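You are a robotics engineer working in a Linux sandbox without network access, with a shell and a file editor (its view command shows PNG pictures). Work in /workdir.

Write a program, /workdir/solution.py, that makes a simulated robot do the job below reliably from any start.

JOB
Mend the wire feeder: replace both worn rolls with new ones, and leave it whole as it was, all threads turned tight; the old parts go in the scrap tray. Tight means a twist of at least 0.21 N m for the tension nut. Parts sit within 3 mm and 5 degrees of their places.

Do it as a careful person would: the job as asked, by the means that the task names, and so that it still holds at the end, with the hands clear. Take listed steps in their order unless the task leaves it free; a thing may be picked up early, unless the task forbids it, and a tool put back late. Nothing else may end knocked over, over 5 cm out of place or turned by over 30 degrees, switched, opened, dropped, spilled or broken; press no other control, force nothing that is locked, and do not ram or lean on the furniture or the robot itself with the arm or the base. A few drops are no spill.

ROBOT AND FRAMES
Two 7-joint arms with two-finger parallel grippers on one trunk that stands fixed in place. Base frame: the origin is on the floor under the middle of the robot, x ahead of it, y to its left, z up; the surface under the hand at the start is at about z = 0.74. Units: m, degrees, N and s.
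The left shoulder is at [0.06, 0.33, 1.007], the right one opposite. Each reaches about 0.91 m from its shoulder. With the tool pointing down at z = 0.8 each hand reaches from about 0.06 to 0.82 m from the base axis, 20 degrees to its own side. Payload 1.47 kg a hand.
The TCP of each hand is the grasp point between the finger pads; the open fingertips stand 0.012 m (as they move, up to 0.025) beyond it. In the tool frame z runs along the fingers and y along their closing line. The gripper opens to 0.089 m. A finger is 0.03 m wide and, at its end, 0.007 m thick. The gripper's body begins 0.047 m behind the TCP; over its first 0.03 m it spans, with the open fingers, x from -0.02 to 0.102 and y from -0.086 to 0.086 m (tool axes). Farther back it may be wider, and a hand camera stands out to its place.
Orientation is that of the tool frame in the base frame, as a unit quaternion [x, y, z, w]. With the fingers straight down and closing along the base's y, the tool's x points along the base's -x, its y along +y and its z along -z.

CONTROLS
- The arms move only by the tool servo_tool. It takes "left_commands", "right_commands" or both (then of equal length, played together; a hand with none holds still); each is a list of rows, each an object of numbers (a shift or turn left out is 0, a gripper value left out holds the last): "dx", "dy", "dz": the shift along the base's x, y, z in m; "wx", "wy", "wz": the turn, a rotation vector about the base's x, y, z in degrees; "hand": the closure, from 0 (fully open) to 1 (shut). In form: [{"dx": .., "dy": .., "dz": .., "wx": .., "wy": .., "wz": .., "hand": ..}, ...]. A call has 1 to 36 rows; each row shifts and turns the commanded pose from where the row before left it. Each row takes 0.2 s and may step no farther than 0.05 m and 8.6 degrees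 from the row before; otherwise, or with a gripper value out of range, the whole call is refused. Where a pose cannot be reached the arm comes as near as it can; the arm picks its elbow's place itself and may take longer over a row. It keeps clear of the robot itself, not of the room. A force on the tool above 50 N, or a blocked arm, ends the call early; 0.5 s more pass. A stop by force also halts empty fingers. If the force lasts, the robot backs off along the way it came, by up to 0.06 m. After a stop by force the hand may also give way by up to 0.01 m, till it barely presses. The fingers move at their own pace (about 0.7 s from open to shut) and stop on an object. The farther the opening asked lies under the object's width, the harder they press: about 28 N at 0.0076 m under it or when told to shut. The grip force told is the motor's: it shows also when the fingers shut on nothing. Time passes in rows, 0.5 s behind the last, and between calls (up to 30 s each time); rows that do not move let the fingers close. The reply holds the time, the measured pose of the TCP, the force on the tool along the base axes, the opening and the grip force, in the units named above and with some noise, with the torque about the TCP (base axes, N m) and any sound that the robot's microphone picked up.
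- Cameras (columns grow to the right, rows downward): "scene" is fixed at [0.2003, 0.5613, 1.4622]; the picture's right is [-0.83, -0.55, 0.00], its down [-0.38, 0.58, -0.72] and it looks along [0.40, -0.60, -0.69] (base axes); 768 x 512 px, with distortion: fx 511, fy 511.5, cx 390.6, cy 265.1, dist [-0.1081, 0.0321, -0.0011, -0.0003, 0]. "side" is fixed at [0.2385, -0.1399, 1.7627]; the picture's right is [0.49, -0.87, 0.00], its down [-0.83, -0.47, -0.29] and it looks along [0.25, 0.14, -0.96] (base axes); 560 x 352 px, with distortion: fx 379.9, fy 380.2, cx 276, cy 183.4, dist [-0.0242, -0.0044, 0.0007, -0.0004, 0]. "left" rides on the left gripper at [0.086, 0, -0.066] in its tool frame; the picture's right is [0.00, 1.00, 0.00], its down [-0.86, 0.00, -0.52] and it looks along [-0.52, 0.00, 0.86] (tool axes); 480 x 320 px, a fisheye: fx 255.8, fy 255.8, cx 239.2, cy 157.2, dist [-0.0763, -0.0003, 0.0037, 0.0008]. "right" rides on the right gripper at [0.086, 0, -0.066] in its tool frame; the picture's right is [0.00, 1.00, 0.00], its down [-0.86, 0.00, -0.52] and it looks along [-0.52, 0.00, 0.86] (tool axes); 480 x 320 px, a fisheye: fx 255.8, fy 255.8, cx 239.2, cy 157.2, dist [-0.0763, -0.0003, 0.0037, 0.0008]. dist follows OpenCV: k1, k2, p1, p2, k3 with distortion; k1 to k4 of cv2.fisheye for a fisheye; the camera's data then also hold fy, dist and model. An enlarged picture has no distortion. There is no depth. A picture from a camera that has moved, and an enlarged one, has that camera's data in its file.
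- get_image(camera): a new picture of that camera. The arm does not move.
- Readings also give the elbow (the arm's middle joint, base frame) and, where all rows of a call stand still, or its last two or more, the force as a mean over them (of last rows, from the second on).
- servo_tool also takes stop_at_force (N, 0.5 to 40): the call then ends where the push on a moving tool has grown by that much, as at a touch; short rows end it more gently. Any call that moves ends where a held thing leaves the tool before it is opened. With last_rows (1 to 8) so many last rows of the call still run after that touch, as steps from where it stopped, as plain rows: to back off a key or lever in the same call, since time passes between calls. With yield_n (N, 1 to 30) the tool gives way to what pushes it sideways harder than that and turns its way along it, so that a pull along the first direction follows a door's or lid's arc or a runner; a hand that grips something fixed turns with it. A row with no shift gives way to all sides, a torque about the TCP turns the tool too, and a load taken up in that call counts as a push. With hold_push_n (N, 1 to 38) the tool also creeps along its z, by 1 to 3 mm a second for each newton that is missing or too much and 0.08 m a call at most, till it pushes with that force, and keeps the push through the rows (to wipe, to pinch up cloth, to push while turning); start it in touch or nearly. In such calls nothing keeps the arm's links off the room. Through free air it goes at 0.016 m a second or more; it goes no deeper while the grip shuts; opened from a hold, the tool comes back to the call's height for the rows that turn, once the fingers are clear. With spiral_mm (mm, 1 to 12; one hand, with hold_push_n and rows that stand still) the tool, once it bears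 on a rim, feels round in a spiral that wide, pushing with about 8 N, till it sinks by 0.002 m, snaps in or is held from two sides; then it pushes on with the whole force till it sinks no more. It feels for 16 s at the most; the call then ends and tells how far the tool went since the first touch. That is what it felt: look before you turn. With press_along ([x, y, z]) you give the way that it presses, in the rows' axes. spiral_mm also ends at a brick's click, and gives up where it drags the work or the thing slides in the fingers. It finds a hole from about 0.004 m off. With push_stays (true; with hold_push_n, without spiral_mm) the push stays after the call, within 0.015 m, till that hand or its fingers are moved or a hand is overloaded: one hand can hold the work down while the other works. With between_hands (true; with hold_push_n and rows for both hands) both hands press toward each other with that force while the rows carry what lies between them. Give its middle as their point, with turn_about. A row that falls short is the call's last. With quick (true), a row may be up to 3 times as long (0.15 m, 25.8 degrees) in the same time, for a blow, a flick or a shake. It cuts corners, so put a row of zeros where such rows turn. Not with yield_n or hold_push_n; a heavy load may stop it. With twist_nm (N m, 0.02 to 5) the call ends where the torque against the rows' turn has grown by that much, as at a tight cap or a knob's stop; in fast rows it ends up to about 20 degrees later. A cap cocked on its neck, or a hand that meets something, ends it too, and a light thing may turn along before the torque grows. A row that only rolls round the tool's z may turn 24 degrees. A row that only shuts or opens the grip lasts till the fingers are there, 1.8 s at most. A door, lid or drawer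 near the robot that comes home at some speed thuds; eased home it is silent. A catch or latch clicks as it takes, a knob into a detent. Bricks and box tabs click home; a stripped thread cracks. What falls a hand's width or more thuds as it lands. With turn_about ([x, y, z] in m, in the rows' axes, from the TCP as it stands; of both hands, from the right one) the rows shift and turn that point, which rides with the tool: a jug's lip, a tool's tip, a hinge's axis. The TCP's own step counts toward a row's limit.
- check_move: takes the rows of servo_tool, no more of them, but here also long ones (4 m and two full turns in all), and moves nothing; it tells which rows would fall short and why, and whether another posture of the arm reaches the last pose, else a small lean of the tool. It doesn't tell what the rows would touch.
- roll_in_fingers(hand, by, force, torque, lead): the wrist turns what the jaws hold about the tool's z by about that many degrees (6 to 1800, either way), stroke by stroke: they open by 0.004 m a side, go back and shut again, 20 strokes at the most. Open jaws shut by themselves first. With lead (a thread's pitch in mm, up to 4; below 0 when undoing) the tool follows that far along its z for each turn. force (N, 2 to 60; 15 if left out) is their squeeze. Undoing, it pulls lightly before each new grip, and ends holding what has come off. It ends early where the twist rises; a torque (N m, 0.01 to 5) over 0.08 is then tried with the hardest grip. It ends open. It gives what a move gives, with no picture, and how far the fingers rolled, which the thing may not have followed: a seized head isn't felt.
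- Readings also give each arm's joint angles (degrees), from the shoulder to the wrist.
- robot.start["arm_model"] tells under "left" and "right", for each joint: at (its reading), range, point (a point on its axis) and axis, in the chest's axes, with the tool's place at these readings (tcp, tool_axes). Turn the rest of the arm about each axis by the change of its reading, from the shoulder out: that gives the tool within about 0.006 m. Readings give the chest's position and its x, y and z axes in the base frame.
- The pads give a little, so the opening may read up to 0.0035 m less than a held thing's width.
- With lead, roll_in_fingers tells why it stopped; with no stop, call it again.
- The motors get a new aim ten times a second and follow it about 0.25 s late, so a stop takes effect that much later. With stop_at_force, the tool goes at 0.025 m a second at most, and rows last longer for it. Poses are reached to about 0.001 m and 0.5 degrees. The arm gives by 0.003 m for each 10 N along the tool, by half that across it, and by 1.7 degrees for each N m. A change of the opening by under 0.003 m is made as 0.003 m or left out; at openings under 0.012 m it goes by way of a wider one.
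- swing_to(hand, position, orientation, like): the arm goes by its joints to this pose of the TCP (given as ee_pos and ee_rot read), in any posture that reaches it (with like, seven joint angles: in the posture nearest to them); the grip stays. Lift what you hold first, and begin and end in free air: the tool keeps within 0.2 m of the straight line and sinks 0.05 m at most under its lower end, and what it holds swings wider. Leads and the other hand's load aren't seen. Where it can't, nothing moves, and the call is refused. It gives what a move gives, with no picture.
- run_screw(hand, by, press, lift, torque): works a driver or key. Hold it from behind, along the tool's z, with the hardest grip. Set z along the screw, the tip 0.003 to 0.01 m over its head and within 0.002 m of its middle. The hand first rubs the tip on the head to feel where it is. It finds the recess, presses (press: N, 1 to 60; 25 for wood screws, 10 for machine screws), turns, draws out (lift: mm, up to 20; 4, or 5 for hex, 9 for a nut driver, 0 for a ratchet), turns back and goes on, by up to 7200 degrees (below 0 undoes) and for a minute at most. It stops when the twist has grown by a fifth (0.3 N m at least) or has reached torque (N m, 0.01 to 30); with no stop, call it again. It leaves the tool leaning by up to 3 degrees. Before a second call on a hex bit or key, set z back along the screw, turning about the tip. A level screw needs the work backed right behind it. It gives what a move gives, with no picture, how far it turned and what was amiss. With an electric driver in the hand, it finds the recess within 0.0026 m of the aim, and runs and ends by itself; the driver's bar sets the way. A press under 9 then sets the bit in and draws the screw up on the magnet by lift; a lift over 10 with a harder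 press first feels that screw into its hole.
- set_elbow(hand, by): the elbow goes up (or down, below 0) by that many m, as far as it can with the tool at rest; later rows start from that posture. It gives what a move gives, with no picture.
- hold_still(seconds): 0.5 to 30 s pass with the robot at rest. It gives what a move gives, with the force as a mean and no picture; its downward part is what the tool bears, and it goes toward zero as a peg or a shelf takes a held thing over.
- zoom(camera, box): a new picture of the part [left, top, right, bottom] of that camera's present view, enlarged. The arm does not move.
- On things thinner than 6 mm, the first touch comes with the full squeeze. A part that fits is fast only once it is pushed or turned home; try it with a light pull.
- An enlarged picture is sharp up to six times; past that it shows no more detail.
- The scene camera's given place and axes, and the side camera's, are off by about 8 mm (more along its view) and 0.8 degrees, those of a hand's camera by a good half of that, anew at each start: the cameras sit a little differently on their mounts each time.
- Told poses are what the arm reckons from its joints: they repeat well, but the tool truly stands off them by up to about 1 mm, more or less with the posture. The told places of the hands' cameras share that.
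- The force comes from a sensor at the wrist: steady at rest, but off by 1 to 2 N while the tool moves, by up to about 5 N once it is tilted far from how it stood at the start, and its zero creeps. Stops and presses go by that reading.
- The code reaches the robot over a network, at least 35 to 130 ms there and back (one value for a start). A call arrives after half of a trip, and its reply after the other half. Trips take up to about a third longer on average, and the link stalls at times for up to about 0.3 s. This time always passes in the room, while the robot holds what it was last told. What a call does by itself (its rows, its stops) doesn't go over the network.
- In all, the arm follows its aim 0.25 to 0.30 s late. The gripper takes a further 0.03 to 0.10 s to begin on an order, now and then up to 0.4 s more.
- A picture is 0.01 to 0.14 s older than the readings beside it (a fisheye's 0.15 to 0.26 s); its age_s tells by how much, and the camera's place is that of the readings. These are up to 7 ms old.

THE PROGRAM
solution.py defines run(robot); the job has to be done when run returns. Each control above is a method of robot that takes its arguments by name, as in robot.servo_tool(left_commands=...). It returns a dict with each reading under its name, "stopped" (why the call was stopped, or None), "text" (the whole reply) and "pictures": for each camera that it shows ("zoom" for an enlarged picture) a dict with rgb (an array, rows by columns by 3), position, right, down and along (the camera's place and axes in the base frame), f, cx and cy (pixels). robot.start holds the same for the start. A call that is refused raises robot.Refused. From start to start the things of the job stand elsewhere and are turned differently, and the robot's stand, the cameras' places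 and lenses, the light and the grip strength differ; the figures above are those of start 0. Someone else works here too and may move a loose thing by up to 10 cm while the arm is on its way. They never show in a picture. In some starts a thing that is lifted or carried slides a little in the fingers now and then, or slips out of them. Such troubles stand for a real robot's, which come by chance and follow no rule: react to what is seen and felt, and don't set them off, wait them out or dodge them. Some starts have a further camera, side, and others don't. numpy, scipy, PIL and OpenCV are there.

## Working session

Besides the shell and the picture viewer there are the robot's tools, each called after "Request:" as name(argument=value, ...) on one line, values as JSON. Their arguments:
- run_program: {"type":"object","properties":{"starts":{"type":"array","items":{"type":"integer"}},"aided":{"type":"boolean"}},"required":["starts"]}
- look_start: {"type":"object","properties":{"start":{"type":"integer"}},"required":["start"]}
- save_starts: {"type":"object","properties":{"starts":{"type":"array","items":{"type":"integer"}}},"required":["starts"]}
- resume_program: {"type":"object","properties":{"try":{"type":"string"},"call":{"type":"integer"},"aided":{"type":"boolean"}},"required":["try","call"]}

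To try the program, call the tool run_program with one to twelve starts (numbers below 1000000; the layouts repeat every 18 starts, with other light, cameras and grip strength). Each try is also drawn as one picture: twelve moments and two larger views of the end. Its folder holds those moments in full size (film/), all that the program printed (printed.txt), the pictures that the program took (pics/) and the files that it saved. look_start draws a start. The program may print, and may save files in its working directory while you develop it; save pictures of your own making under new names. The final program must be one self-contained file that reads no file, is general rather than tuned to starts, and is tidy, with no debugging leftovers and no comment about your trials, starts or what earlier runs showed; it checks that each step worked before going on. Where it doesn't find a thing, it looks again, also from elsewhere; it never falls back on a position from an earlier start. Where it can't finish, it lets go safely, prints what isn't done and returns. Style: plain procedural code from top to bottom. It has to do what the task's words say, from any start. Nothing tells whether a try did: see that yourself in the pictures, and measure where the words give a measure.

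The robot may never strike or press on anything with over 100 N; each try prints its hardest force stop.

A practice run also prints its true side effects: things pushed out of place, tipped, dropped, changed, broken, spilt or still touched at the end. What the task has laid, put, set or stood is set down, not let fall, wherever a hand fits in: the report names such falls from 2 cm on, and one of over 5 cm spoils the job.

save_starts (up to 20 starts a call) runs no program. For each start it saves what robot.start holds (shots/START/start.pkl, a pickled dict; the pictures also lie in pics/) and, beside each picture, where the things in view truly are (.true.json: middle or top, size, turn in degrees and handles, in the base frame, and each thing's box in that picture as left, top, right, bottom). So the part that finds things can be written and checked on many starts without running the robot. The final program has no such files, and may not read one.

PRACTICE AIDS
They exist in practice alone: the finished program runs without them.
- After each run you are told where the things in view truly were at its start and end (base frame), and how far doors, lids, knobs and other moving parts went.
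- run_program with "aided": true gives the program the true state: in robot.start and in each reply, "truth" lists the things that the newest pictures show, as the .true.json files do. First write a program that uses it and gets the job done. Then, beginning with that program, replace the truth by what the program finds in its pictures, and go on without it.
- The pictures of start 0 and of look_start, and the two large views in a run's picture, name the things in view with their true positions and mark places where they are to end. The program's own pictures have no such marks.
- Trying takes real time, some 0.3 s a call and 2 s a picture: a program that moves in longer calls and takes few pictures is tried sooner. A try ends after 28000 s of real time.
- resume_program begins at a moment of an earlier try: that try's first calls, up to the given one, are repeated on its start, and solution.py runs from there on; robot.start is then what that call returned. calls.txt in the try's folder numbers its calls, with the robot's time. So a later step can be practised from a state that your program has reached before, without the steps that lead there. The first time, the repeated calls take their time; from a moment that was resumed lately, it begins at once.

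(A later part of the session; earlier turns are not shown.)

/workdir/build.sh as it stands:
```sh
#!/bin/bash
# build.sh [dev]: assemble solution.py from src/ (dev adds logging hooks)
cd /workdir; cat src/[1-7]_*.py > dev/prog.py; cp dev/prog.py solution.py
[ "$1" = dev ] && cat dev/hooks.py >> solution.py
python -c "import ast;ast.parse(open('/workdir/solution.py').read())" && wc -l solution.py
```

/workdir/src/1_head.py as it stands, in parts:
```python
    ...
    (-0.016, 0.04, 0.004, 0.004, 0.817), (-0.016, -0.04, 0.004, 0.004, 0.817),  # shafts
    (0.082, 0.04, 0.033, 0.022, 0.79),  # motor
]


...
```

```bash
cd /workdir && python - <<'E'
p='src/1_head.py'; s=open(p).read()
s=s.replace('''    (0.082, 0.04, 0.033, 0.022, 0.79),  # motor
''','''    (0.082, 0.04, 0.033, 0.022, 0.79),  # motor
    (-0.43, 0, 0.1, 0.8, 0.0),  # the floor beyond the table's front edge
''')
open(p,'w').write(s)
E
./build.sh dev
```

```text
1225 solution.py
```

Request:
run_program(starts=[100,101,102,103])

```text
start 100: the program ran to its end; ended at 1446 s after 1007 calls; force stops 0; side effects: none; picture: runs/021_start100/film.png
truly, at the start (base frame, m): new roll middle [0.673, 0.035, 0.747], turned 159.0 degrees; new roll middle [0.576, 0.318, 0.747], turned -159.0 degrees; pressure bridge middle [0.581, 0.1, 0.821], turned -90.0 degrees; roll cap middle [0.565, 0.14, 0.817], turned -90.0 degrees; roll cap middle [0.565, 0.06, 0.817], turned -90.0 degrees; tension nut middle [0.557, 0.192, 0.844], turned -90.0 degrees; tension nut middle [0.557, 0.008, 0.844], turned -90.0 degrees; worn roll middle [0.565, 0.14, 0.801], turned -90.0 degrees; worn roll middle [0.565, 0.06, 0.801], turned -90.0 degrees; scrap top [0.552, -0.16, 0.744], turned -57.0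 degrees; scrap tray middle [0.552, -0.16, 0.757], turned -57.0 degrees
truly, at the end (base frame, m): new roll middle [0.565, 0.14, 0.801], turned 30.0 degrees; new roll middle [0.565, 0.06, 0.801], turned -90.0 degrees; pressure bridge middle [0.581, 0.1, 0.821], turned -90.0 degrees; roll cap middle [0.565, 0.14, 0.817], turned 0.0 degrees; roll cap middle [0.565, 0.06, 0.817], turned -99.0 degrees; tension nut middle [0.557, 0.192, 0.844], turned -105.0 degrees; tension nut middle [0.557, 0.008, 0.844], turned 66.0 degrees; worn roll middle [0.534, -0.137, 0.751], turned 123.0 degrees; worn roll middle [0.567, -0.185, 0.751], turned -56.0 degrees; scrap top [0.552, -0.16, 0.744], turned -57.0 degrees
Trying again: the right cap slipped out of the fingers.
Trying again: the pressure bridge doesn't go on.
Both rolls are replaced, the feeder is whole and its nuts are tight.

start 101: the program ran to its end; ended at 1655 s after 1199 calls; force stops 0; side effects: none; picture: runs/021_start101/film.png
truly, at the start (base frame, m): new roll middle [0.658, 0.341, 0.747], turned 51.0 degrees; new roll middle [0.433, 0.252, 0.747], turned 137.0 degrees; pressure bridge middle [0.531, 0.05, 0.821], turned -90.0 degrees; roll cap middle [0.515, 0.09, 0.817], turned -90.0 degrees; roll cap middle [0.515, 0.01, 0.817], turned -90.0 degrees; tension nut middle [0.507, 0.142, 0.844], turned -90.0 degrees; tension nut middle [0.507, -0.042, 0.844], turned -90.0 degrees; worn roll middle [0.515, 0.09, 0.801], turned -90.0 degrees; worn roll middle [0.515, 0.01, 0.801], turned -90.0 degrees; scrap top [0.515, -0.233, 0.744], turned -112.0 degrees; scrap tray middle [0.515, -0.233, 0.757], turned -112.0 degrees; leaflet middle [0.75, 0.056, 0.873], turned -93.0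 degrees
truly, at the end (base frame, m): new roll middle [0.515, 0.01, 0.801], turned -150.0 degrees; new roll middle [0.515, 0.09, 0.801], turned 150.0 degrees; pressure bridge middle [0.531, 0.05, 0.821], turned -90.0 degrees; roll cap middle [0.515, 0.09, 0.817], turned 76.0 degrees; roll cap middle [0.515, 0.01, 0.817], turned 0.0 degrees; tension nut middle [0.507, 0.142, 0.844], turned 78.0 degrees; tension nut middle [0.507, -0.042, 0.844], turned -173.0 degrees; worn roll middle [0.501, -0.263, 0.751], turned -112.0 degrees; worn roll middle [0.524, -0.208, 0.751], turned 68.0 degrees; scrap top [0.515, -0.233, 0.744], turned -112.0 degrees; scrap tray middle [0.515, -0.233, 0.757], turned -112.0 degrees
Trying again: the left cap doesn't sit straight in the fingers.
Trying again: the pressure bridge doesn't go on.
Trying again: the pressure bridge doesn't go on.
Both rolls are replaced, the feeder is whole and its nuts are tight.

start 102: the program ran to its end; ended at 849 s after 534 calls; force stops 0; side effects: none; picture: runs/021_start102/film.png
truly, at the start (base frame, m): new roll middle [0.674, 0.251, 0.747], turned -110.0 degrees; new roll middle [0.703, 0.334, 0.747], turned -4.0 degrees; pressure bridge middle [0.681, 0.0, 0.821], turned -90.0 degrees; roll cap middle [0.665, 0.04, 0.817], turned -90.0 degrees; roll cap middle [0.665, -0.04, 0.817], turned -90.0 degrees; tension nut middle [0.657, 0.092, 0.844], turned -90.0 degrees; tension nut middle [0.657, -0.092, 0.844], turned -90.0 degrees; worn roll middle [0.665, 0.04, 0.801], turned -90.0 degrees; worn roll middle [0.665, -0.04, 0.801], turned -90.0 degrees; scrap top [0.592, -0.217, 0.744], turned -60.0 degrees; scrap tray middle [0.592, -0.217, 0.757], turned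 -60.0 degrees
truly, at the end (base frame, m): new roll middle [0.674, 0.251, 0.747], turned -110.0 degrees; new roll middle [0.703, 0.334, 0.747], turned -4.0 degrees; pressure bridge middle [0.522, -0.481, 0.775], turned -90.0 degrees; roll cap middle [0.54, 0.019, 0.748], turned 105.0 degrees; roll cap middle [0.461, -0.041, 0.748], turned 180.0 degrees; tension nut middle [0.542, 0.099, 0.749], turned 18.0 degrees; tension nut middle [0.541, -0.08, 0.749], turned 82.0 degrees; worn roll middle [0.665, 0.04, 0.801], turned -90.0 degrees; worn roll middle [0.665, -0.04, 0.801], turned -90.0 degrees; scrap top [0.592, -0.217, 0.744], turned -60.0 degrees
Trying again: the fingers met something at the left worn roll.
Trying again: the fingers met something at the left worn roll.
Trying again: the fingers met something at the left worn roll.
Trying again: the fingers met something at the left worn roll.
Trying again: the fingers met something at the left worn roll.
Trying again: the fingers met something at the left worn roll.
Stopped: the step failed again and again. Not done: put the left worn roll in the scrap tray; put the right worn roll in the scrap tray; fit the left new roll; fit the right new roll; push the left cap home; push the right cap home; put the bridge back; put the left nut back; tighten the left nut; put the right nut back; tighten the right nut.

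start 103: the program ran to its end; ended at 1301 s after 888 calls; force stops 0; side effects: none; picture: runs/021_start103/film.png
truly, at the start (base frame, m): new roll middle [0.512, 0.291, 0.747], turned -28.0 degrees; new roll middle [0.484, 0.174, 0.747], turned -179.0 degrees; pressure bridge middle [0.531, 0.0, 0.821], turned -90.0 degrees; roll cap middle [0.515, -0.04, 0.817], turned -90.0 degrees; tension nut middle [0.507, 0.092, 0.844], turned -90.0 degrees; tension nut middle [0.507, -0.092, 0.844], turned -90.0 degrees; worn roll middle [0.515, 0.04, 0.801], turned -90.0 degrees; worn roll middle [0.515, -0.04, 0.801], turned -90.0 degrees; scrap top [0.502, -0.281, 0.744], turned -94.0 degrees; scrap tray middle [0.502, -0.281, 0.757], turned -94.0 degrees
truly, at the end (base frame, m): new roll middle [0.515, -0.04, 0.801], turned 29.0 degrees; new roll middle [0.515, 0.041, 0.801], turned 150.0 degrees; pressure bridge middle [0.531, 0.0, 0.821], turned -90.0 degrees; roll cap middle [0.515, 0.04, 0.817], turned -90.0 degrees; roll cap middle [0.515, -0.04, 0.817], turned 0.0 degrees; tension nut middle [0.507, 0.092, 0.844], turned 115.0 degrees; tension nut middle [0.507, -0.092, 0.844], turned 52.0 degrees; worn roll middle [0.5, -0.312, 0.751], turned -97.0 degrees; worn roll middle [0.505, -0.252, 0.751], turned -94.0 degrees; scrap top [0.502, -0.281, 0.744], turned -94.0 degrees; scrap tray middle [0.502, -0.281, 0.757], turned -94.0 degrees
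Trying again: the right nut isn't where it was.
Both rolls are replaced, the feeder is whole and its nuts are tight.
```

```bash
cd /workdir; sed -n '/take_off_nut left/,$p' runs/021_start100/log.txt | grep -v drift | cut -c1-190
```

```text
135 > persist ===== take_off_nut left nut call 120
141   m044 left nut q1.44 [0.5573 0.1925 0.8531 0.3473 0.     0.    ] d [0.6 0.5 0.1 0.  0.  0. ]
254 > take left nut left 0 180
262   m045 left nut q2.15 [0.5573 0.1929 0.8602 0.     0.     0.    ] d [-0.   0.4 -0.3  0.   0.   0. ]
266   m046 left nut q2.01 [0.5574 0.1929 0.8605 0.     0.     0.    ] d [ 0.1 -0.1  0.3  0.   0.   0. ]
275 < take True [-0.0002  0.      0.0106] 0.0276
287   m047 left nut q2.07 [   0.4408    0.2004    0.783  -104.5415    0.        0.    ] d [ 0.1  0.9 -0.5  0.   0.   0. ]
287 < check_grip [-0.0001  0.0001  0.0101] 180. 0.0276
290   call 213 stopped in row 5 (left hand): the force on the tool changed  [] [0.4406 0.1993 0.7688] [-0.5  0.2  0.4]
290 > let_go left nut [   0.4406    0.1995    0.758  -104.5415    0.        0.    ] tcp [0.4406 0.1993 0.7688] held at [   0.4406    0.1995    0.7587 -104.5415    0.        0.    ]
292 > persist ===== take_off_nut right nut call 215
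299   m048 right nut q1.44 [0.5574 0.0084 0.8528 0.3473 0.     0.    ] d [-0.4  0.4 -0.2  0.   0.   0. ]
413 > take right nut left 0 180
421   m049 right nut q2.25 [0.557  0.0088 0.8609 0.     0.     0.    ] d [-0.3  0.4  0.4  0.   0.   0. ]
425   m050 right nut q1.94 [0.5572 0.0088 0.8603 0.     0.     0.    ] d [ 0.2  0.  -0.6  0.   0.   0. ]
434 < take True [ 0.0004 -0.      0.0106] 0.0279
448   m051 right nut q1.47 [   0.4417   -0.0006    0.7831 -179.6562    0.        0.    ] d [0.4 0.2 0.  0.  0.  0. ]
448 < check_grip [0.0004 0.0001 0.0104] 180. 0.0279
451   call 308 stopped in row 7 (left hand): the force on the tool changed  [] [ 0.4422 -0.0011  0.7681] [-0.2 -0.1  0.7]
451 > let_go right nut [   0.4418   -0.001     0.758  -179.6562    0.        0.    ] tcp [ 0.4422 -0.0011  0.7681] held at [   0.4418   -0.001     0.7577 -179.6562    0.        0.    ]
454 > persist ===== put_aside pressure bridge call 310
454 > take pressure bridge left 0 0
460   m052 pressure bridge q1.74 [ 0.5808  0.1001  0.8351 -0.0886 -0.0257 -0.2236] d [-0.4  0.   0.1 -0.4 -0.  -0.2]
464   m053 pressure bridge q1.53 [ 0.581   0.1002  0.8353 -0.0745 -0.0277 -0.1528] d [ 0.1  0.1  0.3  0.  -0.  -0.2]
477 < take True [ 0.0005 -0.      0.0306] 0.0439
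496   m054 pressure bridge q1.76 [ 0.3985  0.479   0.8145  0.247  -0.1729 -0.2761] d [-0.4 -0.   0.3  0.  -0.2 -0.3]
496 < check_grip [ 0.0008 -0.0001  0.0304] -0.02 0.0439
500   call 337 stopped in row 6 (left hand): the force on the tool changed  [] [0.3993 0.4792 0.8198] [-0.4  0.2 -2.5]
500 > let_go pressure bridge [0.3986 0.479  0.789  0.2471 0.     0.    ] tcp [0.3993 0.4792 0.8198] held at [0.3986 0.479  0.7894 0.2471 0.     0.    ]
503 > persist ===== put_aside left cap call 339
503 > take left cap left 0 90
516   m055 left cap q1.65 [0.5653 0.1401 0.8264 0.3473 0.     0.    ] d [0.2 0.1 1.4 0.  0.  0. ]
520   m056 left cap q1.68 [0.5652 0.1406 0.826  0.3473 0.     0.    ] d [-0.1 -0.5  1.   0.   0.   0. ]
528   call 358  ['heard: pop'] [0.565  0.1411 0.858 ] [-0.1 -0.2 -0.2]
528 < take True [-0.0007  0.      0.0121] 0.0179
538   m057 left cap q1.56 [  0.4407   0.1191   0.7824 -74.485    0.       0.    ] d [-0.3  0.2  0.1  0.   0.   0. ]
538 < check_grip [-0.0008  0.0002  0.0123] 90. 0.0179
542   call 366 stopped in row 6 (left hand): the force on the tool changed  [] [0.4401 0.1191 0.7688] [-0.5  0.1  0.5]
542 > let_go left cap [  0.4408   0.1194   0.757  -74.485    0.       0.    ] tcp [0.4401 0.1191 0.7688] held at [  0.4408   0.1194   0.7565 -74.485    0.       0.    ]
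544 > persist ===== put_aside right cap call 368
544 > take right cap left 0 90
550   m058 right cap q1.65 [0.5653 0.0603 0.826  0.3473 0.     0.    ] d [-0.2  0.3  1.   0.   0.   0. ]
554   m059 right cap q1.80 [0.5653 0.0609 0.8258 0.3473 0.     0.    ] d [ 0.  -0.1  0.8  0.   0.   0. ]
562   call 385  ['heard: pop'] [0.5656 0.0624 0.8583] [-0.3 -0.1  0.2]
562 < take True [0.0005 0.     0.0124] 0.0179
571 > recover right cap
574 > search right cap
579   m060 right cap q0.00 [0.2866 0.0505 0.758  0.     0.     0.    ] d [0. 0. 0. 0. 0. 0.]
579   m061 right cap q0.66 [ 0.5222 -0.0137  0.7564  0.      0.      0.    ] d [-1.4  0.2 -1.6  0.   0.   0. ]
579   m062 right cap q0.44 [0.4987 0.1147 0.7555 0.     0.     0.    ] d [-4.   2.6 -2.5  0.   0.   0. ]
579   m063 right cap q0.34 [0.5032 0.0838 0.7593 0.     0.     0.    ] d [2.1 0.3 1.3 0.  0.  0. ]
579   m064 right cap q0.68 [0.4677 0.1786 0.8204 0.     0.     0.    ] d [-4.9 -1.  -4.6  0.   0.   0. ]
579   m065 right cap q0.41 [0.5151 0.0107 0.826  0.     0.     0.    ] d [2.  6.7 1.  0.  0.  0. ]
579   m066 right cap q0.65 [0.5062 0.1079 0.8358 0.     0.     0.    ] d [0.5 4.9 2.8 0.  0.  0. ]
579   m067 right cap q0.41 [0.5076 0.0123 0.8339 0.     0.     0.    ] d [2.  5.3 0.9 0.  0.  0. ]
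579   m068 right cap q0.68 [0.4831 0.1879 0.8011 0.     0.     0.    ] d [-4.6 -5.2 -5.9  0.   0.   0. ]
579   m069 right cap q0.65 [ 0.4813 -0.001   0.8033  0.      0.      0.    ] d [-4.8  1.  -3.7  0.   0.   0. ]
579   m070 right cap q0.79 [0.5133 0.1253 0.8528 0.     0.     0.    ] d [ 0.2 -1.7  0.8  0.   0.   0. ]
579   m071 right cap q0.56 [0.5204 0.0939 0.8518 0.     0.     0.    ] d [ 2.8 -1.7 -0.2  0.   0.   0. ]
586   m072 right cap q1.49 [0.2876 0.0511 0.7568 0.     0.     0.    ] d [-0.5  0.5 -1.2  0.   0.   0. ]
586 < search True [0.2877 0.051  0.757  0.     0.     0.    ]
586 > persist ===== scrap left worn roll call 412
586 > take left worn roll left 0 255
596   m073 left worn roll q1.62 [ 0.5654  0.1401  0.8084 -0.1888  0.      0.    ] d [ 0.3  0.1  0.4 -0.5  0.   0. ]
601   m074 left worn roll q1.64 [ 0.5654  0.1402  0.8084 -0.238   0.      0.    ] d [ 0.1  0.3  0.4 -0.   0.   0. ]
611 < take True [-0.0006  0.      0.0137] 0.0396
622   m075 scrap tray q1.75 [ 0.552  -0.1604  0.7721 33.0688 -0.3109  0.2464] d [ 2.5 -2.6 -2.9 -0.1 -0.3  0.2]
629   m076 left worn roll q1.66 [   0.5343   -0.1358    0.7844 -146.262     0.        0.    ] d [ 0.2 -0.5  0.7  0.5  0.   0. ]
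629 < check_grip [-0.0007 -0.0001  0.0138] 254.49 0.0396
634   call 442 stopped in row 6 (left hand): the force on the tool changed  [] [ 0.5346 -0.1366  0.7718] [-0.2 -0.3  0.3]
634 > let_go left worn roll [   0.5345   -0.1359    0.758  -146.262     0.        0.    ] tcp [ 0.5346 -0.1366  0.7718] held at [   0.5345   -0.1359    0.758  -146.262     0.        0.    ]
643   m077 scrap tray q1.70 [ 0.5518 -0.1605  0.7721 33.0392 -0.0406  0.9565] d [ 1.   0.1 -2.9 -0.  -0.   1. ]
643   m078 left worn roll q1.80 [   0.5345   -0.1364    0.7585 -146.7338    0.        0.    ] d [ 0.1 -0.4  0.5 -0.5  0.   0. ]
643 > persist ===== scrap right worn roll call 451
643 > take right worn roll right 0 105
663   m079 right worn roll q1.62 [0.5654 0.0604 0.8085 0.3368 0.     0.    ] d [-0.2  0.4  0.5 -0.   0.   0. ]
668   m080 right worn roll q1.59 [ 0.5656  0.0606  0.8086 -0.2789  0.      0.    ] d [ 0.3 -0.1  0.6 -0.6  0.   0. ]
678 < take True [-0.0002 -0.      0.0139] 0.0396
688   m081 scrap tray q1.82 [ 0.5506 -0.1584  0.7725 33.2033 -0.3628  0.7514] d [-0.   2.3 -2.5  0.2 -0.4  0.8]
698   m082 right worn roll q1.73 [ 0.5671 -0.1836  0.784  33.8478  0.      0.    ] d [ 1.4 -0.6  1.   0.3  0.   0. ]
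698 < check_grip [-0.0002 -0.0004  0.0145] 104.68 0.0396
702   call 483 stopped in row 6 (right hand): the force on the tool changed [] [ 0.5661 -0.1842  0.7716] [-0.3  0.8  0.7]
702 > let_go right worn roll [ 0.5662 -0.1837  0.758  33.8478  0.      0.    ] tcp [ 0.5661 -0.1842  0.7716] held at [ 0.5662 -0.1837  0.7571 33.8478  0.      0.    ]
715   m083 scrap tray q1.82 [ 0.5507 -0.1582  0.7724 33.2229 -0.3555  0.7819] d [ 1.1 -0.1 -2.6  0.  -0.4  0.8]
715   m084 right worn roll q1.82 [ 0.5675 -0.1835  0.7584 34.0898  0.      0.    ] d [ 1.2 -0.1  0.4  0.2  0.   0. ]
715 > persist ===== fit_roll left new roll call 492
715 > take left new roll left 0 180
732   m085 left new roll q1.43 [0.6733 0.0355 0.754  8.8169 0.     0.    ] d [ 0.  -1.7  0.   0.7  0.   0. ]
738   m086 left new roll q1.40 [0.6733 0.0352 0.7542 8.8803 0.     0.    ] d [-0.  -0.3  0.2  0.1  0.   0. ]
748 < take True [-0.0006 -0.      0.0134] 0.0393
759   m087 left new roll q1.36 [   0.5647    0.1395    0.8352 -120.1355    0.        0.    ] d [-0.1 -0.2  0.8  0.3  0.   0. ]
759 < check_grip [-0.0007 -0.0001  0.0129] 179.72 0.0393
766   call 521 stopped in row 10 (left hand): the force on the tool changed [] [0.565  0.1397 0.8212] [-0.3  0.   0.4]
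766 < slide_on left new roll [   0.0002    0.0005    0.0003 -119.8975    0.        0.    ]
766 > let_go left new roll [ 0.5652  0.1397  0.808  -0.238   0.      0.    ] tcp [0.565  0.1397 0.8212] held at [   0.5654    0.1403    0.8083 -120.1355    0.        0.    ]
769   m088 left new roll q1.37 [ 0.5655  0.1402  0.8086 -0.3608  0.      0.    ] d [ 0.3  0.4  0.6 -0.1  0.   0. ]
769 > persist ===== fit_roll right new roll call 525
769 > take right new roll left 0 60
780   m089 right new roll q1.43 [ 0.5769  0.3186  0.7545 -9.2806  0.      0.    ] d [-0.7  0.3  0.5 -0.7  0.   0. ]
786   m090 right new roll q1.42 [ 0.5766  0.3184  0.7543 -9.0141  0.      0.    ] d [-0.5 -0.4  0.3  0.3  0.   0. ]
796 < take True [-0.0009  0.      0.0137] 0.0393
805   m091 right new roll q1.35 [ 0.5655  0.0614  0.8348 59.4368  0.      0.    ] d [ 0.3 -0.2  0.8 -0.5  0.   0. ]
805 < check_grip [-0.0009 -0.0001  0.0134] 60.46 0.0393
812   call 552 stopped in row 10 (left hand): the force on the tool changed [] [0.5662 0.0601 0.8217] [-0.5 -0.1  0.8]
812 < slide_on right new roll [ 0.0005 -0.0003  0.0003 59.7157  0.      0.    ]
812 > let_go right new roll [ 0.5654  0.0612  0.808  -0.2789  0.      0.    ] tcp [0.5662 0.0601 0.8217] held at [ 0.5659  0.0609  0.8083 59.4368  0.      0.    ]
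815   m092 right new roll q1.35 [ 0.5659  0.0609  0.8083 -0.4407  0.      0.    ] d [ 0.5 -0.4  0.3 -0.2  0.   0. ]
815 > persist ===== fit_cap left cap call 556
815 > take left cap left 0 0
830   m093 left cap q1.65 [  0.4396   0.1187   0.7572 -74.485    0.       0.    ] d [-1.2 -0.7  0.2  0.   0.   0. ]
835   m094 left cap q1.77 [  0.4396   0.1183   0.7568 -74.485    0.       0.    ] d [ 0.  -0.3 -0.2  0.   0.   0. ]
838 < take True [-0.0002  0.      0.0126] 0.0179
848   m095 left cap q1.39 [ 0.5652  0.1428  0.8459 90.4862  0.      0.    ] d [-0.1  1.1 -0.2  0.   0.   0. ]
848 < check_grip [-0.0002 -0.      0.0119] 0. 0.0179
852   call 579 stopped in row 4 (left hand): the force on the tool changed  [] [0.5654 0.1408 0.8472] [-1.1 -0.6  0. ]
855   call 582 stopped in row 3 (left hand): the force on the tool changed  [] [0.5663 0.1427 0.8484] [-0.4  0.4  0.7]
862   call 589 stopped in row 8 (left hand): the force on the tool changed  [] [0.5648 0.1407 0.8392] [ 0.5 -0.8  1.3]
862 < slide_on left cap [-0.0004 -0.0008  0.0023 90.0578  0.      0.    ]
868   call 596  ['heard: snap'] [0.5653 0.1405 0.838 ] [-2.1 -0.7 10.3]
869 > let_go left cap [0.5652 0.1417 0.825  0.3473 0.     0.    ] tcp [0.5653 0.1405 0.838 ] held at [ 0.5653  0.1407  0.8261 90.3242  0.      0.    ]
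872   m096 left cap q1.89 [0.5655 0.1409 0.8253 0.3473 0.     0.    ] d [ 0.3 -0.7  0.3  0.   0.   0. ]
872 > persist ===== fit_cap right cap call 601
872 > take right cap left 0 0
882   m097 right cap q1.68 [0.2876 0.0503 0.7576 0.     0.     0.    ] d [-0.1 -0.7  0.6  0.   0.   0. ]
886   m098 right cap q1.80 [0.2878 0.0504 0.7571 0.     0.     0.    ] d [-0.2  0.1  0.1  0.   0.   0. ]
890 < take True [-0.0001  0.      0.0126] 0.0175
897   m099 right cap q1.35 [ 0.5654  0.0629  0.8452 90.4862  0.      0.    ] d [-0.2  1.  -0.8  0.   0.   0. ]
897 < check_grip [-0.0001  0.0002  0.0124] 0. 0.0175
902   call 622 stopped in row 7 (left hand): the force on the tool changed  [] [0.5657 0.0611 0.8392] [-0.5 -0.7  1.3]
902 < slide_on right cap [ 0.0002 -0.0006  0.0018 90.139   0.      0.    ]
908   call 629  ['heard: snap'] [0.5653 0.0608 0.838 ] [-3.8 -1.   9.9]
908 > let_go right cap [0.5653 0.0618 0.825  0.3473 0.     0.    ] tcp [0.5653 0.0609 0.838 ] held at [ 0.5652  0.061   0.8256 90.4865  0.      0.    ]
912   m100 right cap q1.89 [0.5656 0.0608 0.8252 0.3473 0.     0.    ] d [ 0.3 -1.   0.2  0.   0.   0. ]
912 > persist ===== fit_bridge pressure bridge call 634
912 > take pressure bridge left 0 0
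926   m101 pressure bridge q1.93 [ 0.3985  0.4792  0.7893  0.2136 -0.0789 -0.2497] d [-0.   0.1  0.3 -0.  -0.1 -0.2]
931   m102 pressure bridge q1.81 [ 0.3984  0.4794  0.7895  0.253  -0.0098 -0.1855] d [-0.3  0.2  0.5  0.  -0.  -0.2]
939 < take True [-0.0004  0.      0.0307] 0.0439
954   m103 pressure bridge q1.79 [ 0.5805  0.1006  0.9115 -0.293   0.1358  0.3506] d [-0.4 -0.1 -2.2 -0.2  0.1  0.4]
954 < check_grip [ 0.0002 -0.0001  0.0332] 0.18 0.0439
958   m104 pressure bridge q1.82 [ 0.5813  0.1003  0.914  -0.2789 -0.0333 -0.1288] d [-0.1 -0.2 -0.1  0.  -0.  -0.1]
958 < check_grip [ 0.0003 -0.0002  0.0333] 0.16 0.0439
965   call 664 stopped in row 17 (left hand): the force on the tool changed [] [0.581  0.1001 0.9087] [-0.4  0.1 -3.6]
972   call 672 stopped in row 3 (left hand): the force on the tool changed  [] [0.5824 0.1006 0.9114] [-0.8  0.  -3.8]
976   call 676 stopped in row 5 (left hand): the force on the tool changed  [] [0.5809 0.1003 0.9101] [ 0.2  0.3 -1.9]
984   call 684 stopped in row 4 (left hand): the force on the tool changed  [] [0.5815 0.101  0.9104] [ 0.5 -0.3 -2.2]
988   call 688 stopped in row 5 (left hand): the force on the tool changed  [] [0.5808 0.0999 0.9104] [ 1.3  1.5 -2.1]
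993   call 693 stopped in row 5 (left hand): the force on the tool changed  [] [0.5815 0.1014 0.9102] [ 1.8 -1.  -2.7]
1000   call 701 stopped in row 4 (left hand): the force on the tool changed  [] [0.5819 0.0996 0.9102] [-0.6  1.1 -2.7]
1006   call 707 stopped in row 4 (left hand): the force on the tool changed  [] [0.5834 0.1013 0.9107] [-1.3 -1.2 -3.7]
1014   call 715 stopped in row 4 (left hand): the force on the tool changed  [] [0.58   0.0994 0.9127] [ 0.   0.3 -3.3]
1022   call 723 stopped in row 4 (left hand): the force on the tool changed  [] [0.581  0.1019 0.914 ] [-0.1 -0.6 -3.9]
1029   call 731 stopped in row 3 (left hand): the force on the tool changed  [] [0.582  0.0988 0.9156] [-0.4  0.7 -3.2]
1036   call 739 stopped in row 4 (left hand): the force on the tool changed  [] [0.5798 0.1013 0.9192] [ 2.3 -1.  -3.7]
1045   call 747 stopped in row 7 (left hand): the force on the tool changed  [] [0.5844 0.0993 0.9131] [-1.5  0.8 -2.9]
1046 ! slide_on the pressure bridge doesn't go on
1046 > recover pressure bridge
1060   m105 pressure bridge q1.90 [ 0.6387  0.3804  0.8116 25.1782 -1.3844  2.8188] d [-0.6 -0.4 -2.7  0.  -1.4  2.8]
1060 < check_grip [ 0.0011 -0.0003  0.0362] 0.12 0.0439
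1064   call 756 stopped in row 5 (left hand): the force on the tool changed  [] [0.6404 0.381  0.8269] [ 0.1  0.  -2.3]
1064 > let_go pressure bridge [ 0.6398  0.3804  0.789  25.1782  0.      0.    ] tcp [0.6404 0.381  0.8269] held at [ 0.6398  0.3804  0.7907 25.1782  0.      0.    ]
1066 > take pressure bridge left 0 0
1070   m106 pressure bridge q1.92 [ 0.637   0.3787  0.7894 25.1479  0.0177 -0.0788] d [-2.8 -1.7  0.4 -0.   0.  -0.1]
1074   m107 pressure bridge q1.82 [ 0.6373  0.3789  0.7894 25.1295 -0.0693 -0.0637] d [ 0.1  0.1  0.4 -0.  -0.1 -0.1]
1080 < take True [ 0.0002 -0.      0.0305] 0.0439
1087   m108 pressure bridge q1.82 [ 0.5814  0.1002  0.9145 -0.1288  0.1245 -0.3301] d [-0.1 -0.1  0.7 -0.1  0.1 -0.3]
1087 < check_grip [ 0.0004 -0.0001  0.0301] 0.13 0.0439
1099   call 784 stopped in row 18 (left hand): the force on the tool changed [] [0.5819 0.1008 0.906 ] [ 0.1 -0.3 -3. ]
1110   call 792 stopped in row 24 (left hand): the force on the tool changed [] [0.5825 0.1004 0.8656] [-1.1  0.2 -2.6]
1110 < slide_on pressure bridge [ 0.0008  0.0001  0.0005 -0.0542  0.0277  0.1528]
1110 > let_go pressure bridge [ 0.5813  0.1002  0.835  -0.0745 -0.0277 -0.1528] tcp [0.5825 0.1004 0.8656] held at [ 0.5821  0.1003  0.8355 -0.1287  0.      0.    ]
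1113   m109 pressure bridge q1.71 [ 0.5816  0.1     0.8355 -0.0511 -0.0416 -0.6326] d [ 0.3 -0.2  0.5  0.  -0.  -0.6]
1113 > persist ===== start_nut left nut call 796
1113 > take left nut left 0 0
1128   m110 left nut q2.30 [   0.4402    0.1996    0.758  -104.5415    0.        0.    ] d [-0.4  0.2 -0.   0.   0.   0. ]
1133   m111 left nut q1.86 [   0.4402    0.1998    0.7578 -104.5415    0.        0.    ] d [-0.   0.2 -0.2  0.   0.   0. ]
1141 < take True [-0.0004  0.      0.0103] 0.0276
1148   m112 left nut q1.78 [   0.5563    0.1926    0.8826 -179.5415    0.        0.    ] d [-0.9  0.1 -0.2  0.   0.   0. ]
1148 < check_grip [-0.0004 -0.0001  0.0098] 0. 0.0276
1152   call 823 stopped in row 8 (left hand): the force on the tool changed  [] [0.5581 0.1923 0.8708] [0.2 0.1 0.7]
1152 < slide_on left nut [   0.0004   -0.0001    0.008  -179.8888    0.        0.    ]
1152 > let_go left nut [0.5573 0.1925 0.8605 0.3473 0.     0.    ] tcp [0.5581 0.1923 0.8708] held at [   0.5577    0.1924    0.861  -179.5415    0.        0.    ]
1155   m113 left nut q2.09 [0.5573 0.1926 0.8608 0.3473 0.     0.    ] d [-0.   0.1  0.3  0.   0.   0. ]
1155 > persist ===== tighten left nut call 827
1160   m114 left nut q2.12 [0.5573 0.1924 0.8606 0.3473 0.     0.    ] d [-0.  -0.2 -0.3  0.   0.   0. ]
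1266   call 889 stopped in row 3 (left hand): the torque grew by the amount  [] [0.5569 0.1923 0.8635] [-0.6  0.3  0.8]
1266   roll -180 -0.11 [0.5569 0.1923 0.8635]
1267   roll -2 0.17 [0.5569 0.1924 0.8635]
1268   roll -2 0.22 [0.5569 0.1924 0.8635]
1269   roll -2 0.22 [0.5569 0.1924 0.8635]
1270   roll -2 0.24 [0.5569 0.1924 0.8635]
1270   roll -2 0.21 [0.557  0.1924 0.8635]
1271   roll -2 0.15 [0.557  0.1924 0.8634]
1272   roll -2 0.19 [0.5571 0.1925 0.8634]
1273   roll -2 0.3 [0.5571 0.1925 0.8633]
1274   roll -2 0.23 [0.5572 0.1925 0.8633]
1275   roll -2 0.34 [0.5572 0.1925 0.8633]
1275   roll -2 0.31 [0.5572 0.1925 0.8633]
1278   m115 left nut q1.81 [0.5573 0.1926 0.853  0.3473 0.     0.    ] d [-0.   0.1  0.   0.   0.   0. ]
1278 > persist ===== start_nut right nut call 904
1278 > take right nut left 0 180
1292   m116 right nut q2.22 [   0.4418   -0.0014    0.7583 -179.6562    0.        0.    ] d [-0.  -0.3  0.3  0.   0.   0. ]
1296   m117 right nut q1.99 [   0.4415   -0.0012    0.7582 -179.6562    0.        0.    ] d [-0.5  0.2  0.2  0.   0.   0. ]
1300 < take True [0.0001 0.     0.0101] 0.0279
1310   m118 right nut q1.60 [   0.5564    0.0087    0.8826 -359.656     0.        0.    ] d [-0.2  0.1 -0.1  0.   0.   0. ]
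1310 < check_grip [-0.0001 -0.0002  0.0103] 180. 0.0279
1314   call 926 stopped in row 8 (left hand): the force on the tool changed  [] [0.5573 0.0084 0.8704] [0.  0.  0.5]
1314 < slide_on right nut [  -0.0001    0.0002    0.0071 -360.0033    0.        0.    ]
1314 > let_go right nut [0.5573 0.0084 0.8605 0.3473 0.     0.    ] tcp [0.5573 0.0084 0.8704] held at [   0.5572    0.0086    0.8601 -359.656     0.        0.    ]
1317   m119 right nut q2.12 [0.5576 0.0086 0.8608 0.3473 0.     0.    ] d [0.3 0.2 0.3 0.  0.  0. ]
1317 > persist ===== tighten right nut call 930
1322   m120 right nut q2.04 [0.5573 0.0081 0.8605 0.3473 0.     0.    ] d [-0.3 -0.4 -0.3  0.   0.   0. ]
1430   call 992 stopped in row 3 (left hand): the torque grew by the amount  [] [0.5578 0.0083 0.8631] [1.3 0.7 0.4]
1430   roll -180 -0.11 [0.5578 0.0083 0.8631]
1430   roll -2 0.12 [0.5578 0.0083 0.8631]
1431   roll -2 0.19 [0.5578 0.0083 0.8631]
1432   roll -2 0.16 [0.5578 0.0083 0.8631]
1433   roll -2 0.18 [0.5578 0.0083 0.863 ]
1434   roll -2 0.29 [0.5578 0.0083 0.863 ]
1435   roll -2 0.26 [0.5578 0.0083 0.863 ]
1436   roll -2 0.34 [0.5578 0.0083 0.863 ]
1436   roll -2 0.38 [0.5578 0.0083 0.863 ]
1440   m121 right nut q1.70 [0.5574 0.0082 0.8531 0.3473 0.     0.    ] d [ 0.2 -0.2  0.1  0.   0.   0. ]
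1446 END cpu 50 calls 1007 bias {'left': array([0., 0., 0.]), 'right': array([-0.00074245, -0.00034157,  0.        ])}
```

```bash
cd /workdir && sed -n '/fit_cap left/,/start_nut left/p' runs/021_start101/log.txt | grep -v drift | cut -c1-170; grep -A14 "put_aside pressure" runs/021_start101/log.txt | cut -c1-170;  sed -n '/fit_bridge/,/start_nut left/p' runs/021_start103/log.txt | grep -v drift | cut -c1-170
```

```text
788 > persist ===== fit_cap left cap call 538
788 > take left cap left 0 15
800   m087 left cap q1.65 [ 0.3899  0.0697  0.7579 -0.229   0.      0.    ] d [-0.6 -0.1  0.9  0.   0.   0. ]
804   m088 left cap q1.51 [ 0.391   0.0697  0.7567 -0.229   0.      0.    ] d [ 0.5 -0.2 -0.3  0.   0.   0. ]
807 < take True [-0.0001 -0.      0.0124] 0.0177
817   m089 left cap q0.41 [  0.5299   0.0888   0.8448 164.7707   0.       0.    ] d [13.7 -1.2 -1.3  0.   0.   0. ]
817 < check_grip [-0.0001 -0.      0.0124] 15 0.0177
817 ! slide_on the left cap doesn't sit straight in the fingers
817 > recover left cap
827   m090 left cap q1.39 [   0.3906    0.0686    0.7822 -149.8659    0.        0.    ] d [-0.7 -0.8 -0.2  0.   0.   0. ]
827 < check_grip [ 0.     -0.      0.0118] 15. 0.0177
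830   call 566 stopped in row 5 (left hand): the force on the tool changed  [] [0.3907 0.0695 0.7695] [ 1.3 -0.1 -0.2]
830 > let_go left cap [   0.3907    0.0696    0.757  -149.8659    0.        0.    ] tcp [0.3907 0.0695 0.7695] held at [   0.3907    0.0696    0.7577 -149.8659    0.     
832 > take left cap left 0 15
835   m091 left cap q1.48 [   0.3908    0.0692    0.7572 -149.8659    0.        0.    ] d [ 0.  -0.4  0.2  0.   0.   0. ]
839   m092 left cap q1.60 [   0.3908    0.0694    0.7577 -149.8659    0.        0.    ] d [0.1 0.3 0.7 0.  0.  0. ]
847 < take True [-0.0004  0.      0.0124] 0.0177
854   m093 left cap q1.45 [  0.5155   0.0901   0.8457 164.9998   0.       0.    ] d [-0.4 -0.1 -0.6  0.   0.   0. ]
854 < check_grip [-0.0004  0.0002  0.0127] 15. 0.0177
857   call 593 stopped in row 3 (left hand): the force on the tool changed  [] [0.5165 0.0903 0.8484] [0.7 0.  0. ]
864   call 601 stopped in row 4 (left hand): the force on the tool changed  [] [0.5175 0.0899 0.8484] [ 0.8  0.1 -0.2]
872   call 609 stopped in row 5 (left hand): the force on the tool changed  [] [0.5151 0.0902 0.8468] [-0.1 -0.4 -0.9]
878   call 616 stopped in row 3 (left hand): the force on the tool changed  [] [0.5168 0.0915 0.8483] [ 0.5  0.2 -0.4]
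882   call 620 stopped in row 4 (left hand): the force on the tool changed  [] [0.5162 0.089  0.8482] [ 0.8 -0.1 -0.5]
886   call 624 stopped in row 5 (left hand): the force on the tool changed  [] [0.5155 0.0904 0.8474] [ 0.3 -0.2 -0.2]
890   call 628 stopped in row 3 (left hand): the force on the tool changed  [] [0.5171 0.0892 0.8481] [ 0.9  0.4 -0.2]
897   call 636 stopped in row 4 (left hand): the force on the tool changed  [] [0.5181 0.0912 0.8484] [ 0.6  0.  -0.1]
905   call 644 stopped in row 8 (left hand): the force on the tool changed  [] [0.5146 0.0897 0.8388] [0.7 0.1 0.2]
905 < slide_on left cap [ -0.0016  -0.0006   0.0011 165.1134   0.       0.    ]
911   call 651  ['heard: snap'] [0.5146 0.09   0.8376] [-4.3  3.2 11.3]
912 > let_go left cap [ 0.5158  0.0901  0.825  -0.1138  0.      0.    ] tcp [0.5146 0.0901 0.8376] held at [  0.5142   0.0899   0.8249 164.9997   0.       0.    ]
915   m094 left cap q1.83 [ 0.5145  0.0898  0.8255 -0.1138  0.      0.    ] d [-1.2 -0.3  0.5  0.   0.   0. ]
915 > persist ===== fit_cap right cap call 656
915 > take right cap left 0 0
924   m095 right cap q1.41 [   0.4094   -0.1297    0.7569 -195.0605    0.        0.    ] d [-0.9  0.5 -0.1  0.   0.   0. ]
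929   m096 right cap q1.71 [   0.4096   -0.1294    0.7567 -195.0605    0.        0.    ] d [ 0.2  0.3 -0.3  0.   0.   0. ]
936 < take True [-0.0006 -0.      0.0123] 0.018
945   m097 right cap q1.32 [ 0.5149  0.011   0.8451 90.0002  0.      0.    ] d [ 0.1  1.3 -1.   0.   0.   0. ]
945 < check_grip [-0.0006 -0.0001  0.0119] 0. 0.018
950   call 683 stopped in row 7 (left hand): the force on the tool changed  [] [0.5151 0.009  0.8389] [0.3 0.6 0.3]
950 < slide_on right cap [ 0.0005 -0.      0.002  90.1138  0.      0.    ]
956   call 690  ['heard: snap'] [0.515  0.0094 0.8375] [-2.   3.6  9.8]
956 > let_go right cap [ 0.5146  0.0097  0.825  -0.1138  0.      0.    ] tcp [0.515  0.0094 0.8375] held at [ 0.5151  0.0101  0.8256 90.      0.      0.    ]
960   m098 right cap q2.07 [ 0.5152  0.0101  0.8253 -0.1138  0.      0.    ] d [0.6 0.5 0.3 0.  0.  0. ]
960 > persist ===== fit_bridge pressure bridge call 695
960 > take pressure bridge right 0 0
977   m099 pressure bridge q1.90 [ 0.3494 -0.4309  0.7895  0.1242 -0.2408 -0.3497] d [-0.3 -0.1  0.5 -0.1 -0.2 -0.3]
982   m100 pressure bridge q1.81 [ 0.3497 -0.431   0.7894  0.1453 -0.1851 -0.1312] d [-0.  -0.1  0.4  0.  -0.2 -0.1]
986 < take True [-0.0002 -0.      0.0303] 0.0441
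1002   m101 pressure bridge q1.81 [ 0.5311  0.049   0.9148  0.1269 -0.1611  0.0252] d [-0.2 -0.3  1.   0.  -0.2  0. ]
1002 < check_grip [ 0.0001 -0.0004  0.0298] -0.01 0.0441
1008   call 720 stopped in row 15 (right hand): the force on the tool change [] [0.531  0.0496 0.907 ] [-0.1  1.2 -4.2]
1013   call 725 stopped in row 4 (right hand): the force on the tool changed [] [0.5321 0.05   0.907 ] [-1.   1.1 -3.7]
1019   call 731 stopped in row 5 (right hand): the force on the tool changed [] [0.5304 0.0502 0.907 ] [ 0.   0.3 -3.3]
1024   call 736 stopped in row 4 (right hand): the force on the tool changed [] [0.5317 0.0505 0.9059] [-0.2 -0.1 -5.2]
1031   call 744 stopped in row 4 (right hand): the force on the tool changed [] [0.531 0.049 0.907] [ 0.2  0.1 -3.5]
1036   call 749 stopped in row 4 (right hand): the force on the tool changed [] [0.531  0.0506 0.9068] [ 0.5 -0.2 -3.8]
1044   call 757 stopped in row 7 (right hand): the force on the tool changed [] [0.532  0.0492 0.9002] [-0.9  1.3 -5.8]
1051   call 765 stopped in row 4 (right hand): the force on the tool changed [] [0.5333 0.0507 0.9006] [-2.8 -1.  -4.7]
1058   call 773 stopped in row 4 (right hand): the force on the tool changed [] [0.5296 0.0491 0.9029] [ 2.9  2.6 -5. ]
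1065   call 781 stopped in row 4 (right hand): the force on the tool changed [] [0.5318 0.0511 0.9013] [-1.1 -3.1 -4.4]
1072   call 789 stopped in row 3 (right hand): the force on the tool changed [] [0.531  0.0483 0.9045] [ 1.1  3.7 -6. ]
1080   call 797 stopped in row 4 (right hand): the force on the tool changed [] [0.5294 0.0508 0.9043] [ 2.2 -0.8 -5.8]
1088   call 805 stopped in row 5 (right hand): the force on the tool changed [] [0.5339 0.0495 0.9031] [-0.5  0.2 -6.2]
1090 ! slide_on the pressure bridge doesn't go on
1090 > recover pressure bridge
1112   m102 pressure bridge q1.88 [ 0.3486 -0.4503  0.8135 -0.3358 -0.2715  2.409 ] d [-0.6 -0.1 -0.4 -0.1 -0.3  2.4]
1112 < check_grip [ 0.0007 -0.0005  0.0304] 0.11 0.0441
1116   call 815 stopped in row 5 (right hand): the force on the tool changed [] [ 0.3504 -0.4497  0.8213] [ 0.   0.6 -4.4]
1116 > let_go pressure bridge [ 0.3498 -0.4503  0.789  -0.4504  0.      0.    ] tcp [ 0.3504 -0.4497  0.8213] held at [ 0.3498 -0.4503  0.7909 -0.4504  0.      0.    ]
1118 > take pressure bridge right 0 0
1121   m103 pressure bridge q1.90 [ 0.3472 -0.4506  0.7896 -0.2341 -0.2239 -0.1351] d [-2.6 -0.3  0.6  0.2 -0.2 -0.1]
1126   m104 pressure bridge q1.79 [ 0.3474 -0.4504  0.7898 -0.3581 -0.2887 -0.2194] d [-0.2  0.1  0.8 -0.1 -0.3 -0.2]
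1135 < take True [ 0.0005 -0.      0.0302] 0.0441
1150   m105 pressure bridge q1.82 [ 0.5299  0.0488  0.914  -0.2339 -0.241  -0.2509] d [-1.  -0.3  0.6 -0.  -0.2 -0.3]
1150 < check_grip [ 0.0015 -0.0004  0.0298] 0. 0.0441
1157   call 843 stopped in row 18 (right hand): the force on the tool change [] [0.5331 0.05   0.9064] [ 0.7  0.9 -3.7]
1161   call 847 stopped in row 3 (right hand): the force on the tool changed [] [0.5337 0.0497 0.9064] [ 0.4  1.1 -4.7]
1167   call 853 stopped in row 4 (right hand): the force on the tool changed [] [0.5323 0.0497 0.9068] [ 2.1 -0.2 -4.3]
1171   call 857 stopped in row 5 (right hand): the force on the tool changed [] [0.5325 0.0506 0.9069] [ 0.2  0.5 -5. ]
1176   call 862 stopped in row 5 (right hand): the force on the tool changed [] [0.5325 0.0491 0.9072] [ 0.7  0.7 -3.7]
1183   call 870 stopped in row 4 (right hand): the force on the tool changed [] [0.5327 0.0508 0.9071] [ 1.3 -0.7 -4.7]
1190   call 878 stopped in row 4 (right hand): the force on the tool changed [] [0.5332 0.049  0.9067] [ 0.4  1.  -4.2]
1197   call 886 stopped in row 4 (right hand): the force on the tool changed [] [0.535  0.0508 0.9047] [-2.5 -1.9 -4.7]
1204   call 894 stopped in row 3 (right hand): the force on the tool changed [] [0.5308 0.0488 0.9097] [ 3.9  2.1 -6.3]
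1212   call 902 stopped in row 3 (right hand): the force on the tool changed [] [0.5329 0.0514 0.9099] [-0.3 -2.  -5.6]
1219   call 910 stopped in row 3 (right hand): the force on the tool changed [] [0.5324 0.048  0.9121] [ 0.4  3.1 -5.1]
1226   call 918 stopped in row 4 (right hand): the force on the tool changed [] [0.5314 0.0509 0.9123] [ 2.  -1.1 -5.8]
1234   call 926 stopped in row 4 (right hand): the force on the tool changed [] [0.5357 0.0492 0.9122] [-1.5  1.8 -5.4]
1234 ! slide_on the pressure bridge doesn't go on
1234 > recover pressure bridge
1257   m106 pressure bridge q1.88 [ 0.3487 -0.4503  0.8134 -0.216   0.0283  2.8264] d [-0.7 -0.  -0.6 -0.2  0.   2.8]
1257 < check_grip [ 0.0022 -0.0005  0.0303] 0.22 0.0441
1261   call 936 stopped in row 5 (right hand): the force on the tool changed [] [ 0.3521 -0.4505  0.8213] [ 0.   0.6 -3.7]
1261 > let_go pressure bridge [ 0.3498 -0.451   0.789  -0.2158  0.      0.    ] tcp [ 0.3521 -0.4505  0.8213] held at [ 0.3498 -0.451   0.791  -0.2158  0.      0.    ]
1263 > take pressure bridge right 0 0
1266   m107 pressure bridge q1.92 [ 0.3469 -0.4513  0.7896  0.038  -0.1965 -0.4171] d [-2.9 -0.3  0.6  0.3 -0.2 -0.4]
1271   m108 pressure bridge q1.81 [ 0.347  -0.4511  0.7897 -0.0522 -0.2554 -0.0646] d [-0.2  0.2  0.7 -0.1 -0.3 -0.1]
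1279 < take True [-0.0005  0.      0.0301] 0.0441
1294   m109 pressure bridge q1.82 [ 0.5305  0.0493  0.9143 -0.1908 -0.2684 -0.1658] d [-0.6 -0.3  0.8  0.  -0.3 -0.2]
1294 < check_grip [ 0.0001 -0.0002  0.0295] -0.04 0.0441
1301   call 963 stopped in row 17 (right hand): the force on the tool change [] [0.5317 0.0497 0.906 ] [ 0.6  1.7 -3.4]
1307   call 970 stopped in row 4 (right hand): the force on the tool changed [] [0.5324 0.0494 0.9064] [-1.   1.6 -3.8]
1312   call 975 stopped in row 4 (right hand): the force on the tool changed [] [0.531  0.0498 0.9065] [ 0.7  0.2 -3. ]
1320   call 979 stopped in row 24 (right hand): the force on the tool change [] [0.5314 0.0505 0.8651] [ 0.4  0.5 -4.2]
1320 < slide_on pressure bridge [-0.      0.0009  0.0006  0.2827  0.2272  0.3166]
1320 > let_go pressure bridge [ 0.5313  0.0493  0.835  -0.0152 -0.2272 -0.3166] tcp [0.5314 0.0505 0.8651] held at [0.5313 0.0503 0.8356 0.2676 0.     0.    ]
1323   m110 pressure bridge q1.68 [ 0.5307  0.0493  0.8348  0.0478 -0.1573 -0.2723] d [-0.6  0.  -0.2  0.1 -0.2 -0.3]
1323 > persist ===== start_nut left nut call 983
451 > persist ===== put_aside pressure bridge call 319
451 > take pressure bridge right 0 0
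457   m058 pressure bridge q1.67 [ 0.5307  0.0489  0.8355 -0.0822 -0.1466 -0.3091] d [-0.  -0.3  0.5  0.  -0.1 -0.3]
462   m059 pressure bridge q1.49 [ 0.5308  0.0493  0.8356 -0.0152 -0.2272 -0.3166] d [-0.2  0.5  0.6  0.1 -0.2 -0.3]
474 < take True [-0.0001 -0.      0.0311] 0.0441
493   m060 pressure bridge q1.81 [ 0.3485 -0.4308  0.8149  0.0646 -0.2094 -0.2979] d [-0.8 -0.3  1.  -0.  -0.2 -0.3]
493 < check_grip [ 0.0006 -0.0003  0.0304] 0.05 0.0441
497   call 346 stopped in row 5 (right hand): the force on the tool changed [] [ 0.3504 -0.4305  0.8201] [-0.1  0.5 -3.7]
497 > let_go pressure bridge [ 0.3497 -0.4308  0.789   0.1792  0.      0.    ] tcp [ 0.3504 -0.4305  0.8201] held at [ 0.3497 -0.4308  0.7897  0.1792  0.      0.    ]
499 > persist ===== put_aside left cap call 348
499 > take left cap right 0 0
511   drift [27.8, 34.5, 20.4, 81.8, -12.7, 66.1, -129.3] [0.5174 0.0916 0.9032]
515   m061 left cap q1.56 [ 0.5148  0.0898  0.8263 -0.1138  0.      0.    ] d [-0.1  0.6  1.3  0.   0.   0. ]
519   m062 left cap q1.62 [ 0.516   0.0901  0.8247 -0.1138  0.      0.    ] d [ 0.4  0.3 -0.3  0.   0.   0. ]
528   call 368  ['heard: pop'] [0.516  0.0906 0.8585] [ 0.3  0.5 -0.8]
871 > persist ===== fit_bridge pressure bridge call 616
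871 > take pressure bridge right 0 0
889   m095 pressure bridge q1.90 [ 0.3489 -0.4589  0.7894 -0.2927  0.3381 -0.2663] d [ 0.   0.2  0.4 -0.1  0.3 -0.3]
894   m096 pressure bridge q1.86 [ 0.3489 -0.4588  0.7894 -0.1804  0.3821 -0.1535] d [-0.2  0.1  0.4  0.1  0.4 -0.2]
903 < take True [0.0002 0.     0.0309] 0.044
918   m097 pressure bridge q1.86 [ 0.5304 -0.0001  0.9147 -0.0895  0.2539  0.0295] d [-0.5 -0.3  0.5  0.   0.3  0. ]
918 < check_grip [ 0.0007 -0.0004  0.0305] -0.03 0.044
934   call 651 stopped in row 36 (right hand): the force on the tool change [] [0.5317 0.0003 0.8662] [-0.2 -0.5 -2.3]
934 < slide_on pressure bridge [-0.     -0.0004  0.0007  0.0431 -0.3252  0.0976]
934 > let_go pressure bridge [ 0.531   0.0003  0.835  -0.1326  0.3252 -0.0976] tcp [0.5317 0.0003 0.8662] held at [ 0.531  -0.0001  0.8357 -0.0895  0.      0.    ]
937   m098 pressure bridge q1.72 [ 0.531   0.0001  0.8355 -0.1109  0.3059 -0.3255] d [ 0.  -0.2  0.5  0.   0.3 -0.3]
937 > persist ===== start_nut left nut call 655
```

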